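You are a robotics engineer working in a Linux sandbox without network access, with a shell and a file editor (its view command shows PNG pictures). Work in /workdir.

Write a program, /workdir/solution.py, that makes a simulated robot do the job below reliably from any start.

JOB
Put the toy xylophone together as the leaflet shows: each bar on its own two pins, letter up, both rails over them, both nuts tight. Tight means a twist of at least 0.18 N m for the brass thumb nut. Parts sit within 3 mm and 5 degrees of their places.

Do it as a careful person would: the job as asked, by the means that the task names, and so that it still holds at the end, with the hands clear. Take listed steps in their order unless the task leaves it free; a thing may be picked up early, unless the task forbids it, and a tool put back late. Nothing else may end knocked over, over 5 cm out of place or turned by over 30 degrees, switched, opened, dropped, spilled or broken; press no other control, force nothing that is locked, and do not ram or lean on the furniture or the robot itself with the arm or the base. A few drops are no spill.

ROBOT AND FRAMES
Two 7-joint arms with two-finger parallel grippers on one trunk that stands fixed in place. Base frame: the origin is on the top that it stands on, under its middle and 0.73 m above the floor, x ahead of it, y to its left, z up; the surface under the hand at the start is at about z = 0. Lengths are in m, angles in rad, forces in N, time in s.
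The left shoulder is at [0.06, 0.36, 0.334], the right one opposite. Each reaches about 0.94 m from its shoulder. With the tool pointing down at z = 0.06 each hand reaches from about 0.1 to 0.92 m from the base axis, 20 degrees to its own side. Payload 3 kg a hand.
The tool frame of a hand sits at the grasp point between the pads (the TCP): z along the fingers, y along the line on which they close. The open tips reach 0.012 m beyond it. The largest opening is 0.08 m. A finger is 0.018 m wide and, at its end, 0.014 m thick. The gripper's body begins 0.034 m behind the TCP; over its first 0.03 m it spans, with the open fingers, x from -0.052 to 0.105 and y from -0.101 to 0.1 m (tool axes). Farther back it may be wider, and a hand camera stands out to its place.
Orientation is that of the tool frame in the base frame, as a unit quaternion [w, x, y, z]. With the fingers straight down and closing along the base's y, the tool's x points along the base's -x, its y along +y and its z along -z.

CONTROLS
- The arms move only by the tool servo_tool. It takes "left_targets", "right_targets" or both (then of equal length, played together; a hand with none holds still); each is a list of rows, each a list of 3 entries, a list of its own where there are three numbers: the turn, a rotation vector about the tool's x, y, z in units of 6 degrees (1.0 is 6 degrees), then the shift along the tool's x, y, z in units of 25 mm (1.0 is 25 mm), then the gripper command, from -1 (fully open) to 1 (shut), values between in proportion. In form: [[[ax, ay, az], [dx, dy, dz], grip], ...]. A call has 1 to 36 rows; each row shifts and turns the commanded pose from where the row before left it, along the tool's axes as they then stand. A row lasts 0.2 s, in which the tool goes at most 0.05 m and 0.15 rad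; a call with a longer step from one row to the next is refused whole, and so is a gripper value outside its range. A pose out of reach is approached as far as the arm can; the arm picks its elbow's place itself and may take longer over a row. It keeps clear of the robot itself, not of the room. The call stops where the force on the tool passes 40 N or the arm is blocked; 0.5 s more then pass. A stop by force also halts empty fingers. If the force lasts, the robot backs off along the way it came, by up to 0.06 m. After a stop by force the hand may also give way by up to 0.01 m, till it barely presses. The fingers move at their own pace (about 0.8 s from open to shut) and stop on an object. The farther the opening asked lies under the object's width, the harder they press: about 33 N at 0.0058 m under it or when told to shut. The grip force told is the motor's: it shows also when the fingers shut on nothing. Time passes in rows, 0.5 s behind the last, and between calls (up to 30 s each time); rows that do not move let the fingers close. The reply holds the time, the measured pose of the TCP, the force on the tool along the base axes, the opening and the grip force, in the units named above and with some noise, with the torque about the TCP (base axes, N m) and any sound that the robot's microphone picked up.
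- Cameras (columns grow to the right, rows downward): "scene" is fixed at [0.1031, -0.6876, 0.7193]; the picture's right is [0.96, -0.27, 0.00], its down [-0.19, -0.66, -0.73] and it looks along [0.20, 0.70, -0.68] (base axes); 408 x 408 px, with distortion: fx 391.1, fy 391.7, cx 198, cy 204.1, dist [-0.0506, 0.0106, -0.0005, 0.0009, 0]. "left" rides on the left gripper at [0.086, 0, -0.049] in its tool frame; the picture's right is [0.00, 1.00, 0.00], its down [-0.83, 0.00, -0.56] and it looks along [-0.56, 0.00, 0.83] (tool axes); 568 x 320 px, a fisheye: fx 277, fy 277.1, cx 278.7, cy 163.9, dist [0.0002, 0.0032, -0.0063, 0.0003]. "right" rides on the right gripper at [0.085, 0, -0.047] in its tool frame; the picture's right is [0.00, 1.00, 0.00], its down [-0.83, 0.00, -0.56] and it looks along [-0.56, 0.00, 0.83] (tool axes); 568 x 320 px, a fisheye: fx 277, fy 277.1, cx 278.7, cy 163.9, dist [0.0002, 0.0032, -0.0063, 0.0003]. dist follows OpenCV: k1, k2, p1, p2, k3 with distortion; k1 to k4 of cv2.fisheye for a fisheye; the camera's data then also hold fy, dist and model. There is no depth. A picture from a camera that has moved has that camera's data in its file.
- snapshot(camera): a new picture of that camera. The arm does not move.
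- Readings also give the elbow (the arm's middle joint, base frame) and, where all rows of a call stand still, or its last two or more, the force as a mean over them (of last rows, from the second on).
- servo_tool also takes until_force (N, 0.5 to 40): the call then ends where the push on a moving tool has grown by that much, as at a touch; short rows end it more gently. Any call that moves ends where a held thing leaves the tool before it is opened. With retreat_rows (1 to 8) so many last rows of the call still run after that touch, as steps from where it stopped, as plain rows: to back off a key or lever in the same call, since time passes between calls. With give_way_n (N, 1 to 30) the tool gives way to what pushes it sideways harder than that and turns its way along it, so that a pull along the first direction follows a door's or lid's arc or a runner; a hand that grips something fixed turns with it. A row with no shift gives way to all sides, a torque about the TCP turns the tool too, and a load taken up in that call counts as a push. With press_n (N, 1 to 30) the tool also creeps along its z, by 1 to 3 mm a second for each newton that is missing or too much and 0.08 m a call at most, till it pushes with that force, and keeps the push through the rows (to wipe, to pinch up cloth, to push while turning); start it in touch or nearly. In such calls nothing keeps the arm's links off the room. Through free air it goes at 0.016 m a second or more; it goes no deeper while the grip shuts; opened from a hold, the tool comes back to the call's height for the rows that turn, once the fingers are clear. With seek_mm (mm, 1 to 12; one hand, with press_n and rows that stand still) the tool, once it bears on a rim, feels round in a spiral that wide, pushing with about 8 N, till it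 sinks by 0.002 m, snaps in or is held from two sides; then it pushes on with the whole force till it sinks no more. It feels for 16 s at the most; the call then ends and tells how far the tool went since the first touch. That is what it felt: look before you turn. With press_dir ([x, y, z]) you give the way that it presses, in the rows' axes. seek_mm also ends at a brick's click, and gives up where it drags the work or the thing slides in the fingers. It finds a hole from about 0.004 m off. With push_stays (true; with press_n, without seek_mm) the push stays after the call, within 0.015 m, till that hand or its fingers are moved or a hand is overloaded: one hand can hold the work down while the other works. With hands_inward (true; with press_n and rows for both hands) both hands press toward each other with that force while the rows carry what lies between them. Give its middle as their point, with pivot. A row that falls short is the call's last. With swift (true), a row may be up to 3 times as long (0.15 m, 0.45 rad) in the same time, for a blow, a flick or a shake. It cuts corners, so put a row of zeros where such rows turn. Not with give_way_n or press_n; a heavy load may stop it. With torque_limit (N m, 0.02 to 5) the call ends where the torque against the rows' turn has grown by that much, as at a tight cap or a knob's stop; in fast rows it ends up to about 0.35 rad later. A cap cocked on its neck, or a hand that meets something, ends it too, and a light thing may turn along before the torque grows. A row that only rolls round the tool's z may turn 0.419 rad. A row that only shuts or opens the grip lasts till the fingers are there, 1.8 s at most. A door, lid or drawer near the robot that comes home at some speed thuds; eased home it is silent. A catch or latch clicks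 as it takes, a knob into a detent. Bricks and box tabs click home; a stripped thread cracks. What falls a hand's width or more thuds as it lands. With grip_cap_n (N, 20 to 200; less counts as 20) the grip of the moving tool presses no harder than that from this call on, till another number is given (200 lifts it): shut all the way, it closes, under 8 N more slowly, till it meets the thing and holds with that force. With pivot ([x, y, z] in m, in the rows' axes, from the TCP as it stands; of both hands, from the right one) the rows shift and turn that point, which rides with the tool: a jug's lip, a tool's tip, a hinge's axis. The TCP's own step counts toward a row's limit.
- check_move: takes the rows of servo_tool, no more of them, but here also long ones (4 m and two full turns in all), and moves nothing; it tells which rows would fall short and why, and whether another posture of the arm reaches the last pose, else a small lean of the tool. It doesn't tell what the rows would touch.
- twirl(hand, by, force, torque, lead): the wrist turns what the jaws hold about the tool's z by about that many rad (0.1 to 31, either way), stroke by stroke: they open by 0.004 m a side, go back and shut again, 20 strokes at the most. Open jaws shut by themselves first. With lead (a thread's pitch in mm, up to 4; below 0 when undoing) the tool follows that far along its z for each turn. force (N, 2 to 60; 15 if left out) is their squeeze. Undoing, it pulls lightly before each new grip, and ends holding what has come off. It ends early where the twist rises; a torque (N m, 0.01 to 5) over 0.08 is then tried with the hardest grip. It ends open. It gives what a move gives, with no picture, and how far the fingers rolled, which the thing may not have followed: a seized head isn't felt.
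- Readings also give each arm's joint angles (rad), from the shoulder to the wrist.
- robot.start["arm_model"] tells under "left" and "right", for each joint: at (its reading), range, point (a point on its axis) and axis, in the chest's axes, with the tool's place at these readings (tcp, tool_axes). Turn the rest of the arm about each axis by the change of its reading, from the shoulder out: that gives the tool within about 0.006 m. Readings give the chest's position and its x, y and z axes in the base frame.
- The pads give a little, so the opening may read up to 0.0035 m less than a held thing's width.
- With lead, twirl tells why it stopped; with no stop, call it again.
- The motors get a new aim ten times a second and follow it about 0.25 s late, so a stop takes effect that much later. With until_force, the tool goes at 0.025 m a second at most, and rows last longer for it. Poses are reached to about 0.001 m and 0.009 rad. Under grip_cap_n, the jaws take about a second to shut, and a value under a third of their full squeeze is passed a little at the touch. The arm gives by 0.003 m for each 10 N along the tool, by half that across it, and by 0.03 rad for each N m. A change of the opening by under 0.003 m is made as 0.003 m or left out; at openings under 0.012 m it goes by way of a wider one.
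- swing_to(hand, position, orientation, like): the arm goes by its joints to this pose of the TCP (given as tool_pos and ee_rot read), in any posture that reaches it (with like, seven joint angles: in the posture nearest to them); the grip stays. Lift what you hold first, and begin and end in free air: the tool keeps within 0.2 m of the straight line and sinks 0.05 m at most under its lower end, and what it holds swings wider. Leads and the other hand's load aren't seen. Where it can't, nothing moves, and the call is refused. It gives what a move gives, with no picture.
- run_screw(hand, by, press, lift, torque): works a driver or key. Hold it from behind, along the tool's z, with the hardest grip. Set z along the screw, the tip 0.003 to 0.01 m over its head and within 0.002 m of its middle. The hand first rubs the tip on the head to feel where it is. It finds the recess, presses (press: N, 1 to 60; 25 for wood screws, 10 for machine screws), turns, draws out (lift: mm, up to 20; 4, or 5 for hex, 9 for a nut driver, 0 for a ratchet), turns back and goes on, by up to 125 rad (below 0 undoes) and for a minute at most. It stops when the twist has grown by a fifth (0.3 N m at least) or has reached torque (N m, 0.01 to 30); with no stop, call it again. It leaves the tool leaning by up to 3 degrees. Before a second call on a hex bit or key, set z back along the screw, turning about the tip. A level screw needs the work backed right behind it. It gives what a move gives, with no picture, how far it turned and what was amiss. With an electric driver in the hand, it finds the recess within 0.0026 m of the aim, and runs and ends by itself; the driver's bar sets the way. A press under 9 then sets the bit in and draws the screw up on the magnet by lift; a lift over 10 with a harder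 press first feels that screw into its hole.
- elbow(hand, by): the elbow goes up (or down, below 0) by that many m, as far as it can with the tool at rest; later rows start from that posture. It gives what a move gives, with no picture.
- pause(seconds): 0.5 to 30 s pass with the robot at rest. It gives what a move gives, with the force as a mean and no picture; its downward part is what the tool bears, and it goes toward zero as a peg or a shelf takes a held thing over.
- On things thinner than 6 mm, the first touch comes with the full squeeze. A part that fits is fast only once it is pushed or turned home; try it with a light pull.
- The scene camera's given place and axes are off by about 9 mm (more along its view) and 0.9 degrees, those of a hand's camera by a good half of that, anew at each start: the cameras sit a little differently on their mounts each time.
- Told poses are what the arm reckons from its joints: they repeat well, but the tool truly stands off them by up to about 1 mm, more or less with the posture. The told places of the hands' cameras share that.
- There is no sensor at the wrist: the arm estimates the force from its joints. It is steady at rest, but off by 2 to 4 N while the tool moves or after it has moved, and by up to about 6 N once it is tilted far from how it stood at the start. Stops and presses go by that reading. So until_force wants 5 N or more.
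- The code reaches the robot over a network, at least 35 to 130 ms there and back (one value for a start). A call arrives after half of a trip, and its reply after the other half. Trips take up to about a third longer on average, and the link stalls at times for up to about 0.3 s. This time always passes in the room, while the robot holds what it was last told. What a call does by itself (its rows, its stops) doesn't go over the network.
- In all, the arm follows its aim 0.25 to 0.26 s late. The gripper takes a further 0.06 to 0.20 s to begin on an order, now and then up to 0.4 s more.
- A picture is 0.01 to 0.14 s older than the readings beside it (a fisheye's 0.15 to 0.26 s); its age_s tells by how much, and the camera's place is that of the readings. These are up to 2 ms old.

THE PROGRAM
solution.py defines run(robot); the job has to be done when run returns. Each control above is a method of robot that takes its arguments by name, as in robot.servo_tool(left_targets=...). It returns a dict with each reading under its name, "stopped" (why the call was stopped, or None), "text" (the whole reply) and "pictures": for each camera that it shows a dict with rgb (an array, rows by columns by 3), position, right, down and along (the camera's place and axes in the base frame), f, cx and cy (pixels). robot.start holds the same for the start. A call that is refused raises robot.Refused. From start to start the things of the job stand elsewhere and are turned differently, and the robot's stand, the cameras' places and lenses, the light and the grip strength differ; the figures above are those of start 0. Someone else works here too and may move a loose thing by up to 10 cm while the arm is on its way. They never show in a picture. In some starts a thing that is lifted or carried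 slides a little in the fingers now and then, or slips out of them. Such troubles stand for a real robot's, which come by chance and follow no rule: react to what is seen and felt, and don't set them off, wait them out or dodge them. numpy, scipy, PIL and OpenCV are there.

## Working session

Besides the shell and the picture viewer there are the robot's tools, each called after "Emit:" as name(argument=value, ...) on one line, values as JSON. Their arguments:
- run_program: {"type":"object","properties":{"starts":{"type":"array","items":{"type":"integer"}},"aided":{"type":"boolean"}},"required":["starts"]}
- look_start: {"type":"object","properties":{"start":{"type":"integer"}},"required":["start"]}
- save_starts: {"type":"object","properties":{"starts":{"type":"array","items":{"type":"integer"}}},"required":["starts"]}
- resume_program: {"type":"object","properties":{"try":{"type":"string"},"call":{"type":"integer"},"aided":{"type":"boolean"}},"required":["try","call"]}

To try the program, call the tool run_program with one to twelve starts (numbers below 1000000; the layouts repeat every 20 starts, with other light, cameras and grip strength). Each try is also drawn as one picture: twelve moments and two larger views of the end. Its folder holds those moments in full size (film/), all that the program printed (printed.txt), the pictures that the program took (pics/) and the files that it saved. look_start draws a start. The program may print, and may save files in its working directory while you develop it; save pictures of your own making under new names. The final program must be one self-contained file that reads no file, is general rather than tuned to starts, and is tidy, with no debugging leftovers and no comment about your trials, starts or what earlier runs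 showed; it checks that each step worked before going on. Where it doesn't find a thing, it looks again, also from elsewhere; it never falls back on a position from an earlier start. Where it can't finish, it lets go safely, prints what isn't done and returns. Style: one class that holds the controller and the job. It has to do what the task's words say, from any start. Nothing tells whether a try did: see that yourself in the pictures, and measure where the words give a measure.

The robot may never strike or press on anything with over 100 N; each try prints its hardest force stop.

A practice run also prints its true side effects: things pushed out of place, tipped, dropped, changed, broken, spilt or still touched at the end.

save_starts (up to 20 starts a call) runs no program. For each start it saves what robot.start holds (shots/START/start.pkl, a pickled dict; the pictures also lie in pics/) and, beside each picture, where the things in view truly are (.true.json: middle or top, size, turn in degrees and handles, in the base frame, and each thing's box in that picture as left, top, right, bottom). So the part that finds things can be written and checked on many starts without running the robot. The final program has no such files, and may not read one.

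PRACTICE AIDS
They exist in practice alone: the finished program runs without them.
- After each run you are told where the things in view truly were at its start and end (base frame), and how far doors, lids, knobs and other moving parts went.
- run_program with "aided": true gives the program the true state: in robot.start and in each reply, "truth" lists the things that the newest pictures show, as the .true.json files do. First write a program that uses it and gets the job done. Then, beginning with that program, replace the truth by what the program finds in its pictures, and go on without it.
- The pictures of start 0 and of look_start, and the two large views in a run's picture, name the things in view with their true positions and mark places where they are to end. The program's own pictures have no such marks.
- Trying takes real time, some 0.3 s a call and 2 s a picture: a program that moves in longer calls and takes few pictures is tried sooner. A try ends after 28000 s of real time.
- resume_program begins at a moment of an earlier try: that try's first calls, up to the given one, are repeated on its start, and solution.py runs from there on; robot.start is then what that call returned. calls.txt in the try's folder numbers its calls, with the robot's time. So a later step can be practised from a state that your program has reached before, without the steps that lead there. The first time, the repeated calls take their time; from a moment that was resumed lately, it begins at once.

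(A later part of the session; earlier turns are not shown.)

```bash
cd /workdir/dev && ls && cat mk.sh && cat m6.py && wc -l src/*.py && cat src/a_head.py
```

```text
base.py
cam.py
e1.py
e2.py
e3.py
e4.py
e5.py
geo.py
kin.py
m1.py
m2.py
m3.py
m4.py
m5.py
m6.py
mk.sh
mont.py
off.py
src
src_v1
src_v2
t1.py
t10.py
t11.py
t2.py
t3.py
t4.py
t5.py
t6.py
t7.py
t8.py
t9.py
v.sh
vis0.py
wrap.py
#!/bin/bash
# usage: mk.sh main_file   (dev build)
cd /workdir/dev; cat src/[a-d]_*.py wrap.py $1 > ../solution.py; python3 -m py_compile ../solution.py
def main(job):
    try: job.assemble()
    except (Unfinished, job.robot.Refused) as e: print('STOPPED',e); log('UNFINISHED',e)
    job.clear_hands()
  463 src/a_head.py
  369 src/b_job.py
  266 src/c_job.py
  165 src/d_job.py
   10 src/e_run.py
 1273 total
"""Puts the toy xylophone together: eight tone bars, two keeper rails and two thumb nuts.

Things are found by colour and outline in the hand cameras' pictures and then measured by fitting
their shapes to the edges there. Poses are 4 x 4 matrices in the base frame, in m and rad.
"""
from itertools import product
from types import SimpleNamespace as Record

import cv2
import numpy as np
from scipy import ndimage
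from scipy.optimize import minimize
from scipy.spatial.transform import Rotation

X, Y, Z = np.eye(3)
MM = 0.001
DEG = np.pi / 180
SIDES = {"left": 1, "right": -1}
TIP = 12 * MM               # the finger tips' reach beyond the TCP
HOVER = 0.115               # the TCP's height from which the hand goes down
CLEAR = 0.078               # the height above which a hand or its load is clear of the toy
BITE = 6.5 * MM             # how far down a bar's or rail's sides the finger tips go
NUT_BITE = 10.5 * MM        # and how far down a nut's
GRAIN = 2.5 * MM            # the cells of the maps in which things are searched for
RUN_DOWN = 3.6, 0.2         # a stroke's angle and the twist that ends it, while a nut runs free
MAKE_FAST = 0.8, 0.28       # and once it bears on its rail
GENTLY = {"step": 0.004, "until_force": 8}
LOOKOUTS = [(0.36, 0.01), (0.33, 0.3), (0.33, -0.3), (0.2, -0.1), (0.2, 0.1), (0.46, 0.25), (0.46, -0.25),
            (0.33, 0.45), (0.33, -0.45)]

# The toy. The frame's x runs from its wide to its narrow end.
BARS = [("red", "C", 151, -119.5), ("orange", "D", 144, -86.5), ("yellow", "E", 137, -53.5),
        ("green", "F", 130, -20.5), ("teal", "G", 122, 20.5), ("blue", "A", 115, 53.5),
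        ("purple", "B", 108, 86.5), ("pink", "C", 101, 119.5)]   # colour, letter, length, place
TAPER = 0.0579
FELT_TOP, PIN_TOP, POST_TOP, DOWEL_TOP, STUD_TOP = 31.0, 46.5, 47.5, 59.0, 69.0

# Each material's colours, from shaded to glossy, as (log R/G, log B/G, log brightness).
TONES = {name: np.array(ends) for name, ends in {
    "red": [(1.05, -0.06, 4.3), (0.45, -0.03, 5.1)],
    "orange": [(0.58, -0.98, 4.4), (0.36, -0.30, 5.1)],
    "yellow": [(0.18, -0.95, 4.7), (0.07, -0.38, 5.3)],
    "green": [(-0.72, -0.66, 4.1), (-0.22, -0.22, 5.3)],
    "teal": [(-0.90, 0.03, 4.0), (-0.30, 0.00, 5.1)],
    "blue": [(-0.42, 0.58, 4.3), (-0.08, 0.26, 5.2)],
    "purple": [(0.40, 0.74, 4.1), (0.08, 0.21, 5.3)],
    "pink": [(0.53, 0.26, 4.7), (0.27, 0.16, 5.3)],
    "brass": [(0.24, -0.75, 3.1), (0.25, -1.15, 4.6)],
    "mirrored": [(0.20, -0.70, 2.9), (-0.20, -0.72, 2.9)],     # brass in which the mat shows
    "white": [(0.01, -0.07, 4.7), (0.01, -0.04, 5.4)],
    "wood": [(0.16, -0.28, 4.2), (0.21, -0.40, 5.0)],
    "board": [(0.20, -0.20, 3.5), (0.11, -0.27, 4.6)],
    "mat": [(-0.35, -0.19, 3.6), (-0.30, -0.15, 4.7)],
    "steel": [(-0.03, -0.02, 3.8), (-0.03, -0.02, 4.5)],
    "dark": [(0.00, 0.00, 2.4), (0.00, 0.00, 3.8)]}.items()}


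def unit(v):
    return v / (np.linalg.norm(v, axis=-1, keepdims=True) + 1e-12)


def pose(place=(0, 0, 0), turn=(0, 0, 0)):
    """The pose with this place and this rotation vector."""
    matrix = np.eye(4)
    matrix[:3, :3], matrix[:3, 3] = Rotation.from_rotvec(turn).as_matrix(), place
    return matrix


def inverse(matrix):
    return np.linalg.inv(matrix)


def carry(matrix, points):
    return points @ matrix[:3, :3].T + matrix[:3, 3]


def turn_of(matrix):
    return Rotation.from_matrix(matrix[..., :3, :3]).as_rotvec()


def yaw_of(matrix):
    return np.arctan2(matrix[1, 0], matrix[0, 0])


def tilt_of(matrix):
    return np.arccos(np.clip(matrix[2, 2], -1, 1))


def level(matrix, height):
    """The pose laid flat at this height."""
    return pose([*matrix[:2, 3], height], Z * yaw_of(matrix))


def raised(matrix, by):
    return pose(Z * by) @ matrix


def angle_of(matrix):
    return np.linalg.norm(turn_of(matrix))


def grid(xs, ys, zs):
    return np.stack(np.meshgrid(xs, ys, zs, indexing="ij"), -1)


AS_IT_IS = np.eye(4)
HALF_TURN = pose(turn=Z * np.pi)
DOWNWARD = pose(turn=Y * np.pi)


# ---------------------------------------------------------------- shapes

def solid(kind, stuff, centre, size, yaw=0.0, rim=0.0):
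    """A box, a plate (only its top's edges show), a rod, a drum or a hole's mouth; in mm."""
    return Record(kind=kind, stuff=stuff, pose=pose(np.array(centre) * MM, Z * yaw),
                  half=np.array(size) * MM / 2, rim=rim * MM, trust=1.0)


def upright(kind, stuff, x, y, foot, top, width):
    return solid(kind, stuff, [x, y, (foot + top) / 2], [width, width, top - foot])


def mouths(places, half_height, width):
    """The upper and lower mouths of holes that go through a part."""
    both = [solid("mouth", "dark", [x, 0, half_height], [width, width, 0]) for x in places * 2]
    for mouth in both[len(places):]:
        mouth.pose = pose(turn=X * np.pi) @ mouth.pose
    return both


def beam_y(x):
    return 34.8 - TAPER * x


def thing(name, kind, solids, looks, height, **more):
    """Something to be found. Its pose is None till then; height is where its top is expected.

    A part also has its seat on the frame, and the heights above that at which it meets its pins
    (entry) and at which the hand lets go of it (drop).
    """
    return Record(name=name, kind=kind, solids=solids, looks=looks, height=height * MM,
                  pose=None, done=False, loose=kind == "nut", setbacks=0, **more)


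def make_frame():
    solids = [solid("box", "wood", [x, 0, 8], [31, length, 12], rim=2)
              for x, length in ((-135.3, 160), (135.3, 120))]
    for side in (-1, 1):
        middle, yaw = side * beam_y(0), -side * np.arctan(TAPER)
        solids += [solid("box", "wood", [0, middle, 21], [312, 17.7, 14], yaw, rim=2),
                   solid("plate", "white", [0, middle, FELT_TOP - 1.2], [268, 12, 2.4], yaw),
                   upright("rod", "steel", 0, middle, FELT_TOP, POST_TOP, 10.6),
                   upright("rod", "steel", 0, middle, POST_TOP, STUD_TOP, 6)]
        solids += [upright("rod", "steel", x, side * beam_y(x), FELT_TOP, PIN_TOP - 1.5, 4.2)
                   for *_, x in BARS]
        for x in (-145.7, 145.7):
            solids += [upright("rod", "wood", x, side * beam_y(x), 28, POST_TOP, 12.7),
                       upright("rod", "wood", x, side * beam_y(x), POST_TOP, DOWEL_TOP - 3, 6)]
    return thing("frame", "frame", solids, {"wood", "white"}, 28)


def make_bar(colour, letter, length, x):
    solids = [solid("box", colour, [0, 0, 0], [length, 24, 9], rim=0.7)]
    solids += mouths([-beam_y(x), beam_y(x)], 4.5, 5.7)
    seat = pose(np.array([x, 0, FELT_TOP + 4.5]) * MM, Z * np.pi / 2)
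    return thing(colour + " bar", "bar", solids, {colour}, 25, seat=seat, letter=letter,
                 entry=(PIN_TOP - FELT_TOP) * MM, drop=BITE + 1.5 * MM)


def make_rail(side):
    solids = [solid("plate", "white", [0, 0, 0], [310, 16, 9])] + mouths([-146, 0, 146], 4.5, 7.3)
    seat = pose(np.array([0, side * beam_y(0), POST_TOP + 4.5]) * MM, Z * -side * np.arctan(TAPER))
    return thing("keeper rail", "rail", solids, {"white", "steel"}, 25, seat=seat,
                 entry=(STUD_TOP - POST_TOP) * MM, drop=1 * MM)


def make_nut(side):
    solids = [upright("drum", "brass", 0, 0, -2.8, 9, 25.2), upright("drum", "brass", 0, 0, -9, -2.8, 12)]
    seat = pose(np.array([0, side * beam_y(0), POST_TOP + 18]) * MM)
    return thing("thumb nut", "nut", solids + mouths([0], 9, 6.3), {"brass", "mirrored", "yellow"}, 18,
                 seat=seat, entry=(STUD_TOP - POST_TOP - 9) * MM, drop=7.5 * MM)


def make_leaflet():
    """The leaflet, found by its lower margin. Its x points away from the robot, the way the sheet leans."""
    sheet = solid("box", "white", [97, 0, 132], [14, 464, 328])
    sheet.pose = sheet.pose @ pose(turn=Y * 36 * DEG)
    margin = solid("plate", "white", [12, 0, 0], [24, 442, 0])
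    return thing("leaflet", "leaflet", [margin], {"white", "steel"}, 0, sheet=sheet)


MAST_FOOT = upright("rod", "dark", 0, 0, 0, 95, 70)


def finger_solids(opening):
    reach = opening / MM / 2
    return [solid("box", "dark", [0, side * (reach + out), z], size) for side in (-1, 1)
            for out, z, size in ((8.5, 1, [22, 20, 26]), (20, -27, [30, 40, 36]))]


def top_grip(part, along=0.0):
    """The tool's pose, in the part's axes, in which it holds the upright part from above."""
    return pose([along, 0, 9 * MM + TIP - NUT_BITE if part.kind == "nut" else 4.5 * MM + TIP - BITE]) @ DOWNWARD


def hand_points(opening):
    """Points on the finger tips' ends and on the underside of the gripper's body, in the tool's axes."""
    across = opening / 2 + np.linspace(0, 14 * MM, 6)
    tips = grid(np.linspace(-9, 9, 7) * MM, np.r_[-across, across], TIP)
    body = grid(np.linspace(-0.052, 0.03, 12), np.linspace(-0.1, 0.1, 28), -0.034)
    camera = grid(np.linspace(0.036, 0.105, 10), np.linspace(-0.03, 0.03, 9), -0.034)
    return tips.reshape(-1, 3), np.vstack([body.reshape(-1, 3), camera.reshape(-1, 3)])


def lowest_point(solids):
    """The height of the lowest point of some boxes and drums."""
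    drops = [s.half[0] * np.hypot(*s.pose[2, :2]) + s.half[2] * abs(s.pose[2, 2]) if s.kind == "drum"
             else np.abs(s.pose[2, :3]) @ s.half for s in solids]
    return min(s.pose[2, 3] - drop for s, drop in zip(solids, drops))


def placed(solids, matrix, **changes):
    return [Record(**{**vars(s), "pose": matrix @ s.pose, **changes}) for s in solids]


def outline(shape, eye):
    """Points on a solid's outline as seen from the eye, with tangents and outward normals."""
    eye, half, pieces, lines = carry(inverse(shape.pose), eye), shape.half, [], []
    if shape.kind in ("rod", "drum"):
        slant = np.arccos(min(1.0, half[0] / (np.hypot(*eye[:2]) + 1e-9)))
        for angle in np.arctan2(eye[1], eye[0]) + np.array([-slant, slant]):
            normal = np.array([np.cos(angle), np.sin(angle), 0])
            lines.append((normal * half[0], 2, normal))
    if shape.kind in ("drum", "mouth"):
        angles = np.linspace(0, 2 * np.pi, 48 if half[0] > 8 * MM else 20, endpoint=False)
        out = np.stack([np.cos(angles), np.sin(angles), 0 * angles], 1)
        for end in (1, -1) if shape.kind == "drum" else (1,):
            ring = out * half[0] + Z * end * half[2]
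            if shape.kind == "mouth":
                shown, normals = unit(eye - ring)[:, 2] > 0.3, out
            else:
                shown = (end * eye[2] > half[2]) != (np.sum((eye - ring) * out, 1) > 0)
                normals = unit(out + Z * end)
            pieces.append((ring[shown], np.cross(Z, out)[shown], normals[shown]))
    if shape.kind in ("box", "plate"):
        for axis, first, second in [(a, s, t) for a in range(3) for s in (-1, 1) for t in (-1, 1)]:
            corner = np.roll([0.0, first, second], axis)
            edge = corner * (half - shape.rim)
            if shape.kind == "plate":
                if corner[2] * eye[2] > 0:
                    lines.append((edge, axis, corner * (1 - Z)))
            elif np.sum(corner * (eye - edge) > 0) == 1:
                normal = unit(np.cross(eye - edge, np.eye(3)[axis]))
                normal *= np.sign(normal @ corner)
                lines.append((edge + shape.rim * normal, axis, normal))
    for middle, axis, normal in lines:
        length, tangent = half[axis] - shape.rim - 1.5 * MM, np.eye(3)[axis]
        if length > 0:
            count = int(length / (1.5 * MM if length > 0.03 else 0.75 * MM)) + 1
            points = middle + np.linspace(-length, length, count)[:, None] * tangent
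            pieces.append((points, np.tile(tangent, (count, 1)), np.tile(normal, (count, 1))))
    points, tangents, normals = np.concatenate([np.zeros((3, 0, 3)), *map(np.array, pieces)], 1)
    axes = shape.pose[:3, :3].T
    return carry(shape.pose, points), tangents @ axes, normals @ axes


def ray_entries(eye, points, solids):
    """Where the rays from the eye (0) through the points (1) enter each solid; inf for a miss."""
    poses, half = np.array([s.pose for s in solids]), np.array([s.half for s in solids])[:, None]
    start = (eye - poses[:, None, :3, 3]) @ poses[:, :3, :3]
    way = (points - eye) @ poses[:, :3, :3] + 1e-12
    first, last = np.sort([(-half - start) / way, (half - start) / way], 0)
    first, last = first.max(2), last.min(2)
    rods = np.array([s.kind in ("rod", "drum") for s in solids])
    start, way = start[rods, :, :2], way[rods, :, :2]
    speed = np.sum(way ** 2, 2)
    nearest = -np.sum(start * way, 2) / speed
    inside = nearest ** 2 - (np.sum(start ** 2, 2) - half[rods, :, 0] ** 2) / speed
    inside = np.sqrt(np.maximum(inside, 0))
    first[rods] = np.maximum(first[rods], nearest - inside)
    last[rods] = np.minimum(last[rods], nearest + inside)
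    return np.where((first < last) & (last > 0), first, np.inf)


# ---------------------------------------------------------------- pictures

def pixels(lens, points):
    """The fisheye's pixels of points given in the camera's axes."""
    radius = np.hypot(points[..., 0], points[..., 1]) + 1e-12
    angle = np.arctan2(radius, points[..., 2])
    scale = angle * np.polyval([*lens["dist"][::-1], 1], angle ** 2) / radius
    return points[..., :2] * scale[..., None] * [lens["f"], lens["fy"]] + [lens["cx"], lens["cy"]]


def in_picture(lens, spots):
    size = np.array(lens["rgb"].shape[1::-1])
    within = np.all((spots > 3) & (spots < size - 4), -1)
    return within & (np.linalg.norm(spots - size / 2, axis=-1) < size[0] / 2)


def colours_at(lens, spots):
    spots = spots.astype(np.float32)
    return cv2.remap(lens["rgb"].astype(np.float32), spots, None, cv2.INTER_CUBIC).clip(0)


def tone_of(rgb):
    red, green, blue = np.moveaxis(np.log(rgb + 8), -1, 0)
    return np.stack([red - green, blue - green, (red + green + blue) / 3], -1)


def likeness(rgb, stuffs):
    """How likely it is that each pixel shows one of these materials."""
    spread = np.array([0.065, 0.075, 0.35])
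    tone, odds = tone_of(rgb) / spread, {}
    for name, (shaded, glossy) in TONES.items():
        off, span = tone - shaded / spread, (glossy - shaded) / spread
        off -= np.clip(off @ span / (span @ span), 0, 1)[..., None] * span
        odds[name] = np.exp(-0.5 * np.sum(off ** 2, -1))
    return sum(odds[name] for name in stuffs) / (sum(odds.values()) + 1e-3)


def contrast(stuff, behind):
    """The weights that turn a step in tone into 1 for this material's edge in front of that one."""
    if stuff == "dark":
        return -Z
    back = TONES[behind].mean(0) if behind else np.array([0, -0.2, 4.2])
    step = TONES[stuff].mean(0) - back
    weights = step * [1, 1, 0.15]
    return weights / (weights @ step + 1e-3)


def find_edges(lens, spots, normals, contrasts, reach):
    """The offset along each normal of the likeliest edge within reach, and its strength."""
    steps = np.arange(-reach - 3, reach + 4)
    strip = spots[:, None] + steps[:, None] * normals[:, None]
    sideways = (normals[:, ::-1] * [1, -1])[:, None]
    rgb = sum(colours_at(lens, strip + k * sideways) for k in (-1, 0, 1)) / 3
    slope, tone = np.linalg.norm(rgb[:, 2:] - rgb[:, :-2], axis=2), tone_of(rgb)
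    fitting = np.clip(2.5 * np.einsum("nsk,nk->ns", tone[:, 1:-5] - tone[:, 5:-1], contrasts), 0, 1)
    before, here, after = slope[:, 1:-3], slope[:, 2:-2], slope[:, 3:-1]
    score = ((here >= before) & (here > after)) * fitting * here / (here + 15)
    score *= np.exp(-0.5 * (steps[3:-3] / (0.7 * reach)) ** 2)
    offsets = steps[3:-3] + 0.5 * (before - after) / np.minimum(before - 2 * here + after, -1e-6)
    best = np.arange(len(spots)), score.argmax(1)
    return np.where(score[best] > 0.12, offsets[best], 0), np.where(score[best] > 0.12, score[best], 0)


def attitudes(part, cloud):
    """Poses that the part may have if it fills this cloud of points."""
    middle, half = cloud.mean(0), part.solids[0].half[0]
    if part.kind == "nut":
        return [pose(middle - 2 * MM * Z, Z * yaw * DEG) @ pose(turn=Y * tilt * DEG) @ pose(-2.5 * MM * Z)
                for tilt, yaw in [(0, 0), (180, 0), *product((41, 90), range(0, 360, 30))]]
    core = cloud
    for _ in range(4):
        middle = core.mean(0)
        axis = np.linalg.svd(core - middle, full_matrices=False)[2][0]
        apart = np.linalg.norm(np.cross(cloud - middle, axis), axis=1)
        core = cloud[apart <= np.percentile(apart, 70)]
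    first, last = np.percentile((core - middle) @ axis, (0.5, 99.5))
    along = pose(middle, Z * np.arctan2(axis[1], axis[0])) @ pose(turn=-Y * np.arcsin(axis[2]))
    return [along @ pose(X * shift, X * roll * DEG) for shift in ((first + last) / 2, first + half, last - half)
            for roll in (0, 30, -30, 60, -60, 90)]


def glyph(letter):
    """The letter as it is printed on a bar, at four pixels to the mm."""
    sheet = cv2.putText(np.zeros((120, 120), np.uint8), letter, (20, 95), cv2.FONT_HERSHEY_SIMPLEX, 3, 255, 12)
    left, top, width, height = cv2.boundingRect(sheet)
    sheet = cv2.resize(sheet[top:top + height, left:left + width], (44, 51), interpolation=cv2.INTER_AREA)
    return np.pad(sheet, 5).astype(np.float32)


def footprint(solids, yaw):
    """A filter that answers to the solids' shape from above, less a margin round it."""
    corners = np.array([[-1, -1, 0], [1, -1, 0], [1, 1, 0], [-1, 1, 0]])
    angles = np.arange(12) * np.pi / 6
    circle = np.stack([np.cos(angles), np.sin(angles), 0 * angles], 1)
    shapes = [carry(pose(turn=Z * yaw) @ s.pose, (circle if s.kind == "drum" else corners) * s.half)
              [:, 1::-1] / GRAIN for s in solids if s.kind in ("box", "plate", "drum")]
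    middle = np.abs(np.vstack(shapes)).max(0).astype(int) + 6
    mask = np.zeros(2 * middle[::-1] + 1, np.uint8)
    for shape in shapes:
        cv2.fillConvexPoly(mask, np.round((shape + middle) * 16).astype(np.int32), 1, shift=4)
    margin = cv2.dilate(mask, cv2.getStructuringElement(cv2.MORPH_ELLIPSE, (9, 9))) - mask
    return (mask / mask.sum() - margin / margin.sum()).astype(np.float32)


# ---------------------------------------------------------------- arms

def make_arm(model, chest):
    tool = np.eye(4)
    tool[:3, :3] = Rotation.from_matrix(np.transpose(model["tool_axes"])).as_matrix()
    tool[:3, 3] = model["tcp"]
    return Record(at=np.array(model["at"]), limits=np.array(model["range"]).T, tool=chest @ tool,
                  points=carry(chest, np.array(model["point"])),
                  axes=unit(np.array(model["axis"]) @ chest[:3, :3].T))


def forward(arm, postures):
    """The tool's pose and the joints' points and axes in each posture."""
    link, points, axes = np.tile(np.eye(4), (len(postures), 1, 1)), [], []
    for point, axis, angle in zip(arm.points, arm.axes, (postures - arm.at).T):
        points.append(link[:, :3] @ [*point, 1])
        axes.append(link[:, :3, :3] @ axis)
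        link[:, :3, :3] = link[:, :3, :3] @ Rotation.from_rotvec(np.outer(angle, axis)).as_matrix()
        link[:, :3, 3] = points[-1] - link[:, :3, :3] @ point
    return link @ arm.tool, np.stack(points, 1), np.stack(axes, 1)


REST = np.array([-0.15, -0.45, 0, 2.45, 0, 1.15, -0.15])
JOINT_WEIGHTS = np.array([1, 1, 1, 1, 0.7, 0.7, 0.4])


def distance(change):
    """The size of a change of posture."""
    return np.linalg.norm(change * JOINT_WEIGHTS, axis=-1)


def jacobian(tools, points, axes):
    return np.concatenate([np.cross(axes, tools[:, None, :3, 3] - points), 0.3 * axes], 2)


def solve(arm, goal, postures):
    """Postures near the given ones that put the tool at the goal, and which of them do."""
    for _ in range(35):
        tools, points, axes = forward(arm, postures)
        miss = np.hstack([goal[:3, 3] - tools[:, :3, 3], 0.3 * turn_of(goal @ inverse(tools))])
        rates = jacobian(tools, points, axes)
        damped = rates.transpose(0, 2, 1) @ rates + 1e-4 * np.eye(6)
        step = (rates @ np.linalg.solve(damped, miss[..., None]))[..., 0]
        step /= np.maximum(1, 2 * np.abs(step).max(1, keepdims=True))
        postures = np.clip(postures + step, arm.limits[0] + 0.04, arm.limits[1] - 0.04)
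    return postures, np.linalg.norm(miss, axis=1) < 0.5 * MM


# Balls that cover an arm. Links: joint, share of the way to the next one, shift along its axis, radius.
LINK_BALLS = np.array([(1, 0, -0.07, 0.06), (1, 0, 0.07, 0.06), (1, 0.5, 0, 0.06), (1, 0.9, 0, 0.06),
                       (3, 0, -0.05, 0.06), (3, 0, 0.05, 0.06), (3, 0.3, 0, 0.08), (3, 0.62, 0, 0.07),
                       (5, 0, -0.06, 0.055), (5, 0, 0.06, 0.055)])
SHOULDER, FOREARM = slice(0, 4), slice(7, None)
# The hand: x, y and z in the tool's axes, radius.
HAND_BALLS = np.array([(0, 0, -0.2, 0.055), (0, 0, -0.13, 0.05), (-0.01, 0, -0.075, 0.042),
                       (0, -0.07, -0.07, 0.035), (0, 0.07, -0.07, 0.035), (0.082, 0, -0.062, 0.028),
                       (0, -0.04, -0.012, 0.024), (0, 0.04, -0.012, 0.024), (0, 0, -0.006, 0.018)])
NO_LOAD = np.zeros((0, 4))


def balls(tools, points, axes, load=NO_LOAD):
    """The middles and radii of the balls round the links, the hand and, last, its load."""
    joint, share, shift = LINK_BALLS[:, 0].astype(int), LINK_BALLS[:, 1:2], LINK_BALLS[:, 2:3]
    links = points[:, joint] * (1 - share) + points[:, joint + 1] * share + axes[:, joint] * shift
    held = np.vstack([HAND_BALLS, load])
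    hand = held[:, :3] @ tools[:, :3, :3].transpose(0, 2, 1) + tools[:, None, :3, 3]
    return np.concatenate([links, hand], 1), np.r_[LINK_BALLS[:, 3], held[:, 3]]


def ball_gaps(middles, radii, others, their_radii):
    """The least gap of each posture's balls to those others."""
    apart = np.linalg.norm(middles[:, :, None] - others[:, None], axis=3)
    return (apart - radii[:, None] - their_radii).min((1, 2))
```

```bash
cd /workdir/dev && cat src/b_job.py
```

```text
class Unfinished(Exception):
    """The job can't be carried on."""


class Xylophone:
    """The controller of both arms and the job that they do."""

    def __init__(self, robot):
        self.robot, self.now = robot, dict(robot.start)
        self.chance, self.refused = np.random.default_rng(0), []
        chest = pose(self.now["chest position"])
        chest[:3, :3] = np.transpose(self.now["chest axes"])
        self.arms = {hand: make_arm(self.now["arm_model"][hand], chest) for hand in SIDES}
        self.jaws = {hand: -1.0 for hand in SIDES}
        self.load = {hand: None for hand in SIDES}
        self.mount = {hand: np.eye(4) for hand in SIDES}
        self.camera_in_tool = {hand: inverse(self.tool(hand)) @ self.told_camera(self.now["pictures"][hand])
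                               for hand in SIDES}
        self.frame, self.leaflet = make_frame(), make_leaflet()
        self.bars = [make_bar(*bar) for bar in BARS]
        self.rails, self.nuts = ([make(side) for side in (-1, 1)] for make in (make_rail, make_nut))
        self.parts = self.bars + self.rails + self.nuts

    # ------------------------------------------------------------ moving

    def tool(self, hand):
        w, *vector = self.now[hand + "_ee_rot"]
        return pose(self.now[hand + "_tool_pos"], Rotation.from_quat([*vector, w]).as_rotvec())

    def posture(self, hand):
        return np.array(self.now[hand + "_joint angles"], float)

    def call(self, control, **arguments):
        """Runs a control and keeps its readings; True if nothing stopped it."""
        reply = getattr(self.robot, control)(**arguments)
        self.now.update(reply)
        return not reply["stopped"]

    def slide(self, hand, goal, step=0.02, **feel):
        """Moves the tool straight to the goal; True if it got there."""
        start = self.tool(hand)
        way = inverse(start) @ goal
        shift, turn = way[:3, 3], turn_of(way)
        count = int(max(np.linalg.norm(shift) / step, np.linalg.norm(turn) / 0.1)) + 1
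        rows = [[list(turn / count / (6 * DEG)),
                 list(shift @ pose(turn=turn * k / count)[:3, :3] / count / 0.025), self.jaws[hand]]
                for k in range(count)]
        for first in range(0, count, 36):
            if not self.call("servo_tool", **{hand + "_targets": rows[first:first + 36]}, **feel):
                return False
        miss = inverse(goal) @ self.tool(hand)
        return np.linalg.norm(miss[:3, 3]) < 4 * MM and angle_of(miss) < 2 * DEG

    def roll(self, hand, angle, step, **feel):
        """Rolls the tool about its own z, clockwise for a thing below it."""
        count = int(np.ceil(abs(angle) / step - 1e-6))
        rows = [[[0, 0, angle / count / (6 * DEG)], [0, 0, 0], self.jaws[hand]]] * count
        return self.call("servo_tool", **{hand + "_targets": rows}, **feel)

    def room_to_roll(self, hand):
        arm = self.arms[hand]
        return abs(arm.limits[int(arm.axes[6] @ arm.tool[:3, 2] > 0), 6] - self.posture(hand)[6])

    def set_jaws(self, hand, opening):
        self.jaws[hand] = float(np.clip(1 - opening / 0.04, -1, 1))
        self.call("servo_tool", **{hand + "_targets": [[[0, 0, 0], [0, 0, 0], self.jaws[hand]]]})

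    def rise(self, hand, height=HOVER):
        tool = self.tool(hand)
        if tool[2, 3] < height - 5 * MM:
            self.slide(hand, raised(tool, height - tool[2, 3]), step=0.012)

    def gaps(self, hand, postures, floor):
        """Each posture's gaps to the room, its gaps to the robot itself, and its kinematics."""
        arm, other, part = self.arms[hand], self.other(hand), self.load[hand]
        load = NO_LOAD
        if part:
            along = np.linspace(-1, 1, 9)[:, None] * part.solids[0].half[0] * X
            load = np.c_[carry(part.in_hand, along), np.full(9, 0.013)]
        chain = forward(arm, postures)
        middles, radii = balls(*chain, load)
        rest, rest_radii = balls(*forward(self.arms[other], self.posture(other)[None]))
        room = [(middles[..., 2] - radii).min(1) - floor, self.leaflet_gap(middles, radii),
                ball_gaps(middles, radii, rest, rest_radii) - 0.06]
        far = middles[:, FOREARM], radii[FOREARM]
        column = arm.points[0] - np.linspace(0.05, 0.3, 6)[:, None] * Z
        mast = np.linspace(0.02, 0.4, 9)[:, None] * Z
        bulge = 0.045 * np.maximum(0, -np.sin(postures[:, 4]))      # the forearm's, toward the shoulder
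        own = [ball_gaps(*far, column[None], 0.085), ball_gaps(*far, mast[None], 0.01),
               ball_gaps(*far, middles[:, SHOULDER], radii[SHOULDER]) - bulge]
        return np.array(room), np.array(own), chain

    def leaflet_gap(self, middles, radii):
        """The leaflet leans back from its lower edge; till that is found a wide berth is kept."""
        edge, half = (pose([0.45, 0, 0]), 0.3) if self.leaflet.pose is None else (self.leaflet.pose, 0.228)
        x, y, z = np.moveaxis(carry(inverse(edge), middles), -1, 0)
        beyond = np.array([0.589 * z - 0.808 * x, np.abs(y) - half, z - 0.265])
        return (np.linalg.norm(beyond.clip(0), axis=0) + beyond.max(0).clip(None, 0) - radii).min(1)

    def risk(self, hand, postures, floor=CLEAR):
        """A cost that grows toward the room, the robot, the joints' ends and refused postures; and the hits."""
        room, own, chain = self.gaps(hand, postures, floor)
        limits = self.arms[hand].limits
        cost = (2 * np.logaddexp(0, -room / 0.006).sum(0) + 1.4 * np.logaddexp(0, -own / 0.012).sum(0)
                + 2 * np.exp(-np.minimum(postures - limits[0], limits[1] - postures) / 0.12).sum(1))
        for refused in self.refused:
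            cost += np.exp(-(distance(postures - refused) / 0.4) ** 2)
        return cost, (room.min(0) < 0) | (own.min(0) < 0), chain

    @staticmethod
    def other(hand):
        return "right" if hand == "left" else "left"

    def choices(self, hand, goals, depth=0.0, dislike=None):
        """Postures for any of the goals, best first, from which the tool can also go down by depth."""
        arm, found = self.arms[hand], []
        for index, goal in enumerate(goals):
            seeds = self.chance.uniform(*arm.limits, (600, 7))
            seeds[:100] = self.posture(hand) + self.chance.normal(0, 0.4, (100, 7)) * [1, 1, 1, 1, 1, 1, 5]
            high, good = solve(arm, goal, seeds)
            low, reached = solve(arm, raised(goal, -depth), high)
            cost = 0.15 * distance(high - self.posture(hand)) + 0.3 * distance(low - high)
            for postures, floor in ((high, CLEAR), (low, -1)):
                risk, hits, chain = self.risk(hand, postures, floor)
                cost += risk + 0.02 / (np.linalg.svd(jacobian(*chain), compute_uv=False)[:, -1] + 0.01)
                good &= reached & ~hits
            cost += 0 if dislike is None else dislike[index]
            found += [Record(cost=c, posture=q, index=index) for c, q in zip(cost[good], high[good])]
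        return sorted(found, key=lambda choice: choice.cost)

    def route(self, hand, end, shake):
        """Postures that lead clear of everything to the end, with a load kept low and level; or None."""
        start, limits, loaded = self.posture(hand), self.arms[hand].limits, bool(self.load[hand])
        legs = int(distance(end - start) / (0.45 if loaded else 0.9) + shake) + 1
        shares = np.arange(4 * legs + 1) / 4
        blend = np.clip(1 - np.abs(shares[:, None] - np.arange(legs + 1)), 0, 1)

        def with_ends(flat):
            return np.vstack([start, flat.reshape(-1, 7), end])

        def cost_and_slope(flat):
            stops = with_ends(flat)
            probes = (blend @ stops)[:, None] + np.vstack([np.zeros(7), 1e-5 * np.eye(7)])
            cost, _, (tools, _, _) = self.risk(hand, probes.reshape(-1, 7))
            if loaded:
                cost += 8 * (1 + tools[:, 2, 2]) + ((tools[:, 2, 3] - HOVER) / 0.04) ** 2
            cost, steps = cost.reshape(-1, 8) / 4, np.diff(stops, axis=0)
            slope = blend.T @ (cost[:, 1:] - cost[:, :1]) / 1e-5
            pull = 2 * steps * JOINT_WEIGHTS ** 2
            return cost[:, 0].sum() + np.sum(pull * steps), (slope[1:-1] - 2 * np.diff(pull, axis=0)).ravel()

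        flat = (np.linspace(start, end, legs + 1)[1:-1] + self.chance.normal(0, 0.3 * shake, 7)).ravel()
        if legs > 1:
            flat = minimize(cost_and_slope, flat, jac=True, method="L-BFGS-B", options={"maxiter": 80},
                            bounds=np.tile(limits.T + [0.08, -0.08], (legs - 1, 1))).x
        room = self.gaps(hand, blend @ with_ends(flat), CLEAR)[0]
        clear = np.all(room.min(1) > np.minimum(room[:, 0], 0) - 2 * MM)
        return with_ends(flat)[1:] if clear else None

    def swing(self, hand, posture, splits=2):
        """Goes by the joints to the posture, in shorter swings if a long one is refused."""
        tool = forward(self.arms[hand], posture[None])[0][0]
        x, y, z, w = Rotation.from_matrix(tool[:3, :3]).as_quat()
        try:
            return self.call("swing_to", hand=hand, position=list(tool[:3, 3]), orientation=[w, x, y, z],
                             like=list(posture))
        except self.robot.Refused:
            self.refused.append(posture)
            halves = (self.posture(hand) + posture) / 2, posture
            return splits > 0 and all(self.swing(hand, half, splits - 1) for half in halves)

    def go(self, hand, posture, tries):
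        stops = self.route(hand, posture, min(tries, 2))
        return stops is not None and all(self.swing(hand, stop) for stop in stops)

    def travel(self, hand, goals, depth=0.0, dislike=None):
        """Takes the tool through free air to the best of the goals; gives its index, or None."""
        self.rise(hand)
        self.refused = []
        for tries in range(7):
            choices = self.choices(hand, goals, depth, dislike)[:3 * tries + 1]
            if not choices or self.load[hand] and not self.holds(hand):
                break
            if self.go(hand, choices[-1].posture, tries):
                return choices[-1].index
        return None

    def park(self, hand):
        """Takes an arm out of the other one's way; False if it found no way there."""
        self.rise(hand)
        self.refused = []
        return distance(self.posture(hand) - REST) < 0.3 or any(self.go(hand, REST, tries) for tries in range(7))

    def holds(self, hand):
        return -5 * MM < self.now[hand + "_opening"] - self.load[hand].width < 3 * MM

    # ------------------------------------------------------------ seeing

    @staticmethod
    def told_camera(lens):
        axes = np.stack([lens["right"], lens["down"], lens["along"]], 1)
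        return pose(lens["position"], turn_of(axes))

    def snap(self, hand, aim=None):
        self.call("pause", seconds=0.5)
        lens = self.robot.snapshot(camera=hand)["pictures"][hand]
        return Record(hand=hand, lens=lens, told=self.told_camera(lens), tool=self.tool(hand), aim=aim,
                      fingers=placed(finger_solids(self.now[hand + "_opening"]), self.tool(hand)))

    def camera(self, view):
        return view.told @ self.mount[view.hand]

    def project(self, view, points):
        return pixels(view.lens, carry(inverse(self.camera(view)), points))

    def viewpoint(self, hand, spot, yaw, height, lean=20 * DEG):
        """The tool's pose from which its camera, this high above the spot, looks at it."""
        tool = pose(turn=Z * yaw) @ pose(turn=Y * lean) @ DOWNWARD
        camera = tool @ self.camera_in_tool[hand]
        sight = camera[:3, 2] - 0.08 * camera[:3, 1]
        tool[:3, 3] = spot + sight * height / sight[2] - camera[:3, 3]
        return tool

    def look(self, hand, spot, height, yaws=(0, 90, 180, -90), lean=20 * DEG):
        """A view of the spot from above, or None if the hand can't get there."""
        goals = [self.viewpoint(hand, spot, yaw * DEG, height, lean) for yaw in yaws]
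        return None if self.travel(hand, goals) is None else self.snap(hand, spot)

    def others(self, subject):
        """The solids of all that is known to stand or lie on the table, but for the subject's."""
        lying = [other for other in (self.frame, *self.parts) if other.pose is not None and not other.done
                 and not any(other is this for this in (subject, *self.load.values()))]
        solids = [MAST_FOOT] + [s for other in lying for s in placed(other.solids, other.pose) if s.kind != "mouth"]
        return solids + ([] if self.leaflet.pose is None else placed([self.leaflet.sheet], self.leaflet.pose))

    def surroundings(self, subject, view):
        """The solids that may hide the subject in the view or stand behind it."""
        solids, part = view.fingers + self.others(subject), self.load[view.hand]
        if part and part is not subject:
            solids += placed([s for s in part.solids if s.kind != "mouth"], view.tool @ part.in_hand)
        return solids

    def edges(self, subject, view, reach):
        """Points of the subject's outline that the view should show, and the edges found near them."""
        eye, shapes = self.camera(view)[:3, 3], placed(subject.solids, subject.pose)
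        pieces = [outline(shape, eye) for shape in shapes]
        owner = np.repeat(np.arange(len(shapes)), [len(piece[0]) for piece in pieces])
        points, tangents, normals = (np.vstack(column) for column in zip(*pieces))
        spots = self.project(view, points)
        keep = in_picture(view.lens, spots)
        if keep.sum() < 5:
            return None
        owner, points, tangents, normals, spots = (a[keep] for a in (owner, points, tangents, normals, spots))
        solids, own = shapes + self.surroundings(subject, view), (owner, np.arange(len(owner)))
        stuffs, seen = np.array([s.stuff for s in solids]), True
        for shift in (-0.7 * MM, 0.7 * MM):
            entries = ray_entries(eye, points + shift * normals, solids)
            entries[own] = np.inf
            seen &= entries.min(0) > 0.995
        behind = np.where(np.isfinite(entries.min(0)), stuffs[entries.argmin(0)],
                          "mat" if subject is self.frame else "")
        seen &= behind != stuffs[owner]
        across = unit(self.project(view, points + 1e-4 * tangents) - spots)[:, ::-1] * [1, -1]
        across *= np.sign(np.sum(across * (self.project(view, points + 1e-4 * normals) - spots), 1))[:, None]
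        pairs = list(zip(stuffs[owner], behind))
        table = {pair: contrast(*pair) for pair in set(pairs)}
        offsets, strength = find_edges(view.lens, spots, across, np.array([table[p] for p in pairs]), reach)
        rates = np.stack([np.sum((self.project(view, points + 1e-5 * axis) - spots) * across, 1)
                          for axis in np.eye(3)], 1) / 1e-5
        trust = np.array([s.trust for s in shapes])[owner]
        return Record(points=points[seen], rates=rates[seen], offsets=offsets[seen], spots=spots[seen],
                      strength=strength[seen], trust=trust[seen])

    def fit(self, subject, views, slack, reaches, calibrate=False):
        """Moves the subject, and the camera on its mount if asked, till its outline lies on the edges.

        slack is how far it may be off: mm along and degrees about its axes. Gives the share of the
        outline that has an edge on it in the end, lengthwise or crosswise, whichever is less.
        """
        give = np.r_[np.array(slack) * np.repeat([MM, DEG], 3),
                     np.array([4, 4, 8, 8, 8, 8]) * (1e-3 if calibrate else 1e-9)]
        moved, hand = np.zeros(12), views[0].hand
        for reach in reaches:
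            found = [(view, self.edges(subject, view, reach)) for view in views]
            found = [(view, edges) for view, edges in found if edges]
            if sum(len(edges.points) for _, edges in found) < 15:
                return 0.0
            rates = np.vstack([np.hstack([self.twist_rates(subject.pose, edges),
                                          -self.twist_rates(self.camera(view), edges)])
                               for view, edges in found]) * give
            offsets, strength, trust = (np.concatenate([getattr(edges, name) for _, edges in found])
                                        for name in ("offsets", "strength", "trust"))
            step = np.zeros(12)
            for width in (1.0, 0.5, 0.25):
                weights = strength * trust / (1 + ((offsets - rates @ step) / (width * reach)) ** 2) / reach ** 2
                step = np.linalg.solve(rates.T @ (weights[:, None] * rates) + np.eye(12),
                                       rates.T @ (weights * offsets) - moved)
            moved += step
            subject.pose = subject.pose @ pose(*np.split((step * give)[:6], 2))
            if calibrate:
                self.mount[hand] = self.mount[hand] @ pose(*np.split((step * give)[6:], 2))
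        matched = (strength > 0) / (1 + ((offsets - rates @ step) / 2.5) ** 2)
        telling = trust[:, None] * unit(rates[:, :2] / give[:2]) ** 4
        return float(np.min(matched @ telling / (telling.sum(0) + 1)))

    @staticmethod
    def twist_rates(body, edges):
        """How the edges' offsets change as a body shifts along and turns about its own axes."""
        rates = edges.rates @ body[:3, :3]
        return np.hstack([rates, np.cross(carry(inverse(body), edges.points), rates)])

    def shows(self, subject, view, points):
        """How much the view looks like the subject at each point, from -0.4 up; 0 where it can't tell."""
        spots, eye = self.project(view, points), self.camera(view)[:3, 3]
        seen = in_picture(view.lens, spots)
        for shape in self.surroundings(subject, view):
            if shape.kind != "rod" and (shape.stuff in subject.looks or shape.pose[2, 3] > CLEAR):
                wider = Record(**{**vars(shape), "half": shape.half + 2 * MM})
                seen[seen] = np.isinf(ray_entries(eye, points[seen], [wider])[0])
        columns, rows = np.moveaxis(np.round(spots).astype(int) * seen[..., None], -1, 0)
        return (likeness(view.lens["rgb"].astype(float), subject.looks)[rows, columns] - 0.4) * seen

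    def map_of(self, subject, view):
        """Points all over the table at the subject's height, and how much they look like it."""
        points = grid(np.arange(0.0, 0.68, GRAIN), np.arange(-0.62, 0.66, GRAIN), subject.height)[:, :, 0]
        steep = unit(self.camera(view)[:3, 3] - points)[..., 2] > 0.42
        return points, (self.shows(subject, view, points) * steep).astype(np.float32)

    def search(self, subject, view, within=0.26):
        """Level poses near the view's aim where it shows the subject's colours and shape, best first."""
        points, shown = self.map_of(subject, view)
        first, last = {"frame": (0, 360), "leaflet": (-24, 25), "nut": (0, 1)}.get(subject.kind, (0, 180))
        yaws = np.arange(first, last, 3) * DEG
        scores = np.array([cv2.filter2D(shown, -1, footprint(subject.solids, yaw),
                                        borderType=cv2.BORDER_CONSTANT) for yaw in yaws])
        best, found = scores.max(0) * (np.linalg.norm(points - view.aim, axis=-1) < within), []
        drop = subject.height if subject is self.frame else subject.solids[0].half[2]
        while len(found) < 8 and best.max() > 0.15:
            at = np.unravel_index(best.argmax(), best.shape)
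            yaw = yaws[scores[:, at[0], at[1]].argmax()]
            found.append(Record(score=best[at], pose=pose(points[at] - Z * drop, Z * yaw)))
            best[np.linalg.norm(points - points[at], axis=-1) < 0.014] = 0
        return found

    def hull(self, part, views):
        """The points near the part's last place that all the views show in its colours."""
        reach = np.arange(-1, 1, 0.02) * (part.solids[0].half[0] + 0.035)
        points = grid(part.pose[0, 3] + reach, part.pose[1, 3] + reach, np.arange(0, CLEAR, 2 * MM))
        inside, votes = np.ones(points.shape[:3], bool), np.zeros(points.shape[:3])
        for view in views:
            shown = self.shows(part, view, points[inside])
            votes[inside] += shown > 0
            inside[inside] = shown >= 0
        inside &= votes >= 2
        lumps, _ = ndimage.label(ndimage.binary_dilation(inside, iterations=1 if part.kind == "nut" else 3))
        return points[inside & (lumps == np.bincount(lumps[inside], minlength=1).argmax())]

    def read_letter(self, bar, views):
        """Turns the bar's pose the way that its letter stands; with none to be seen, that is underneath."""
        face, sign = grid(*[np.arange(10, -10, -0.25) * MM] * 2, 4.5 * MM)[:, :, 0], glyph(bar.letter)
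        ways = [bar.pose @ over @ turn for over in (AS_IT_IS, DOWNWARD) for turn in (AS_IT_IS, HALF_TURN)]
        best, bar.pose = 0.55, max(ways, key=tilt_of)
        for way, view in product(ways, views):
            if unit(carry(inverse(way), self.camera(view)[:3, 3]))[2] > 0.3:
                paleness = np.log(colours_at(view.lens, self.project(view, carry(way, face))).min(-1) + 8)
                score = cv2.matchTemplate(paleness, sign, cv2.TM_CCOEFF_NORMED).max()
                if score > best:
                    best, bar.pose = score, way
```

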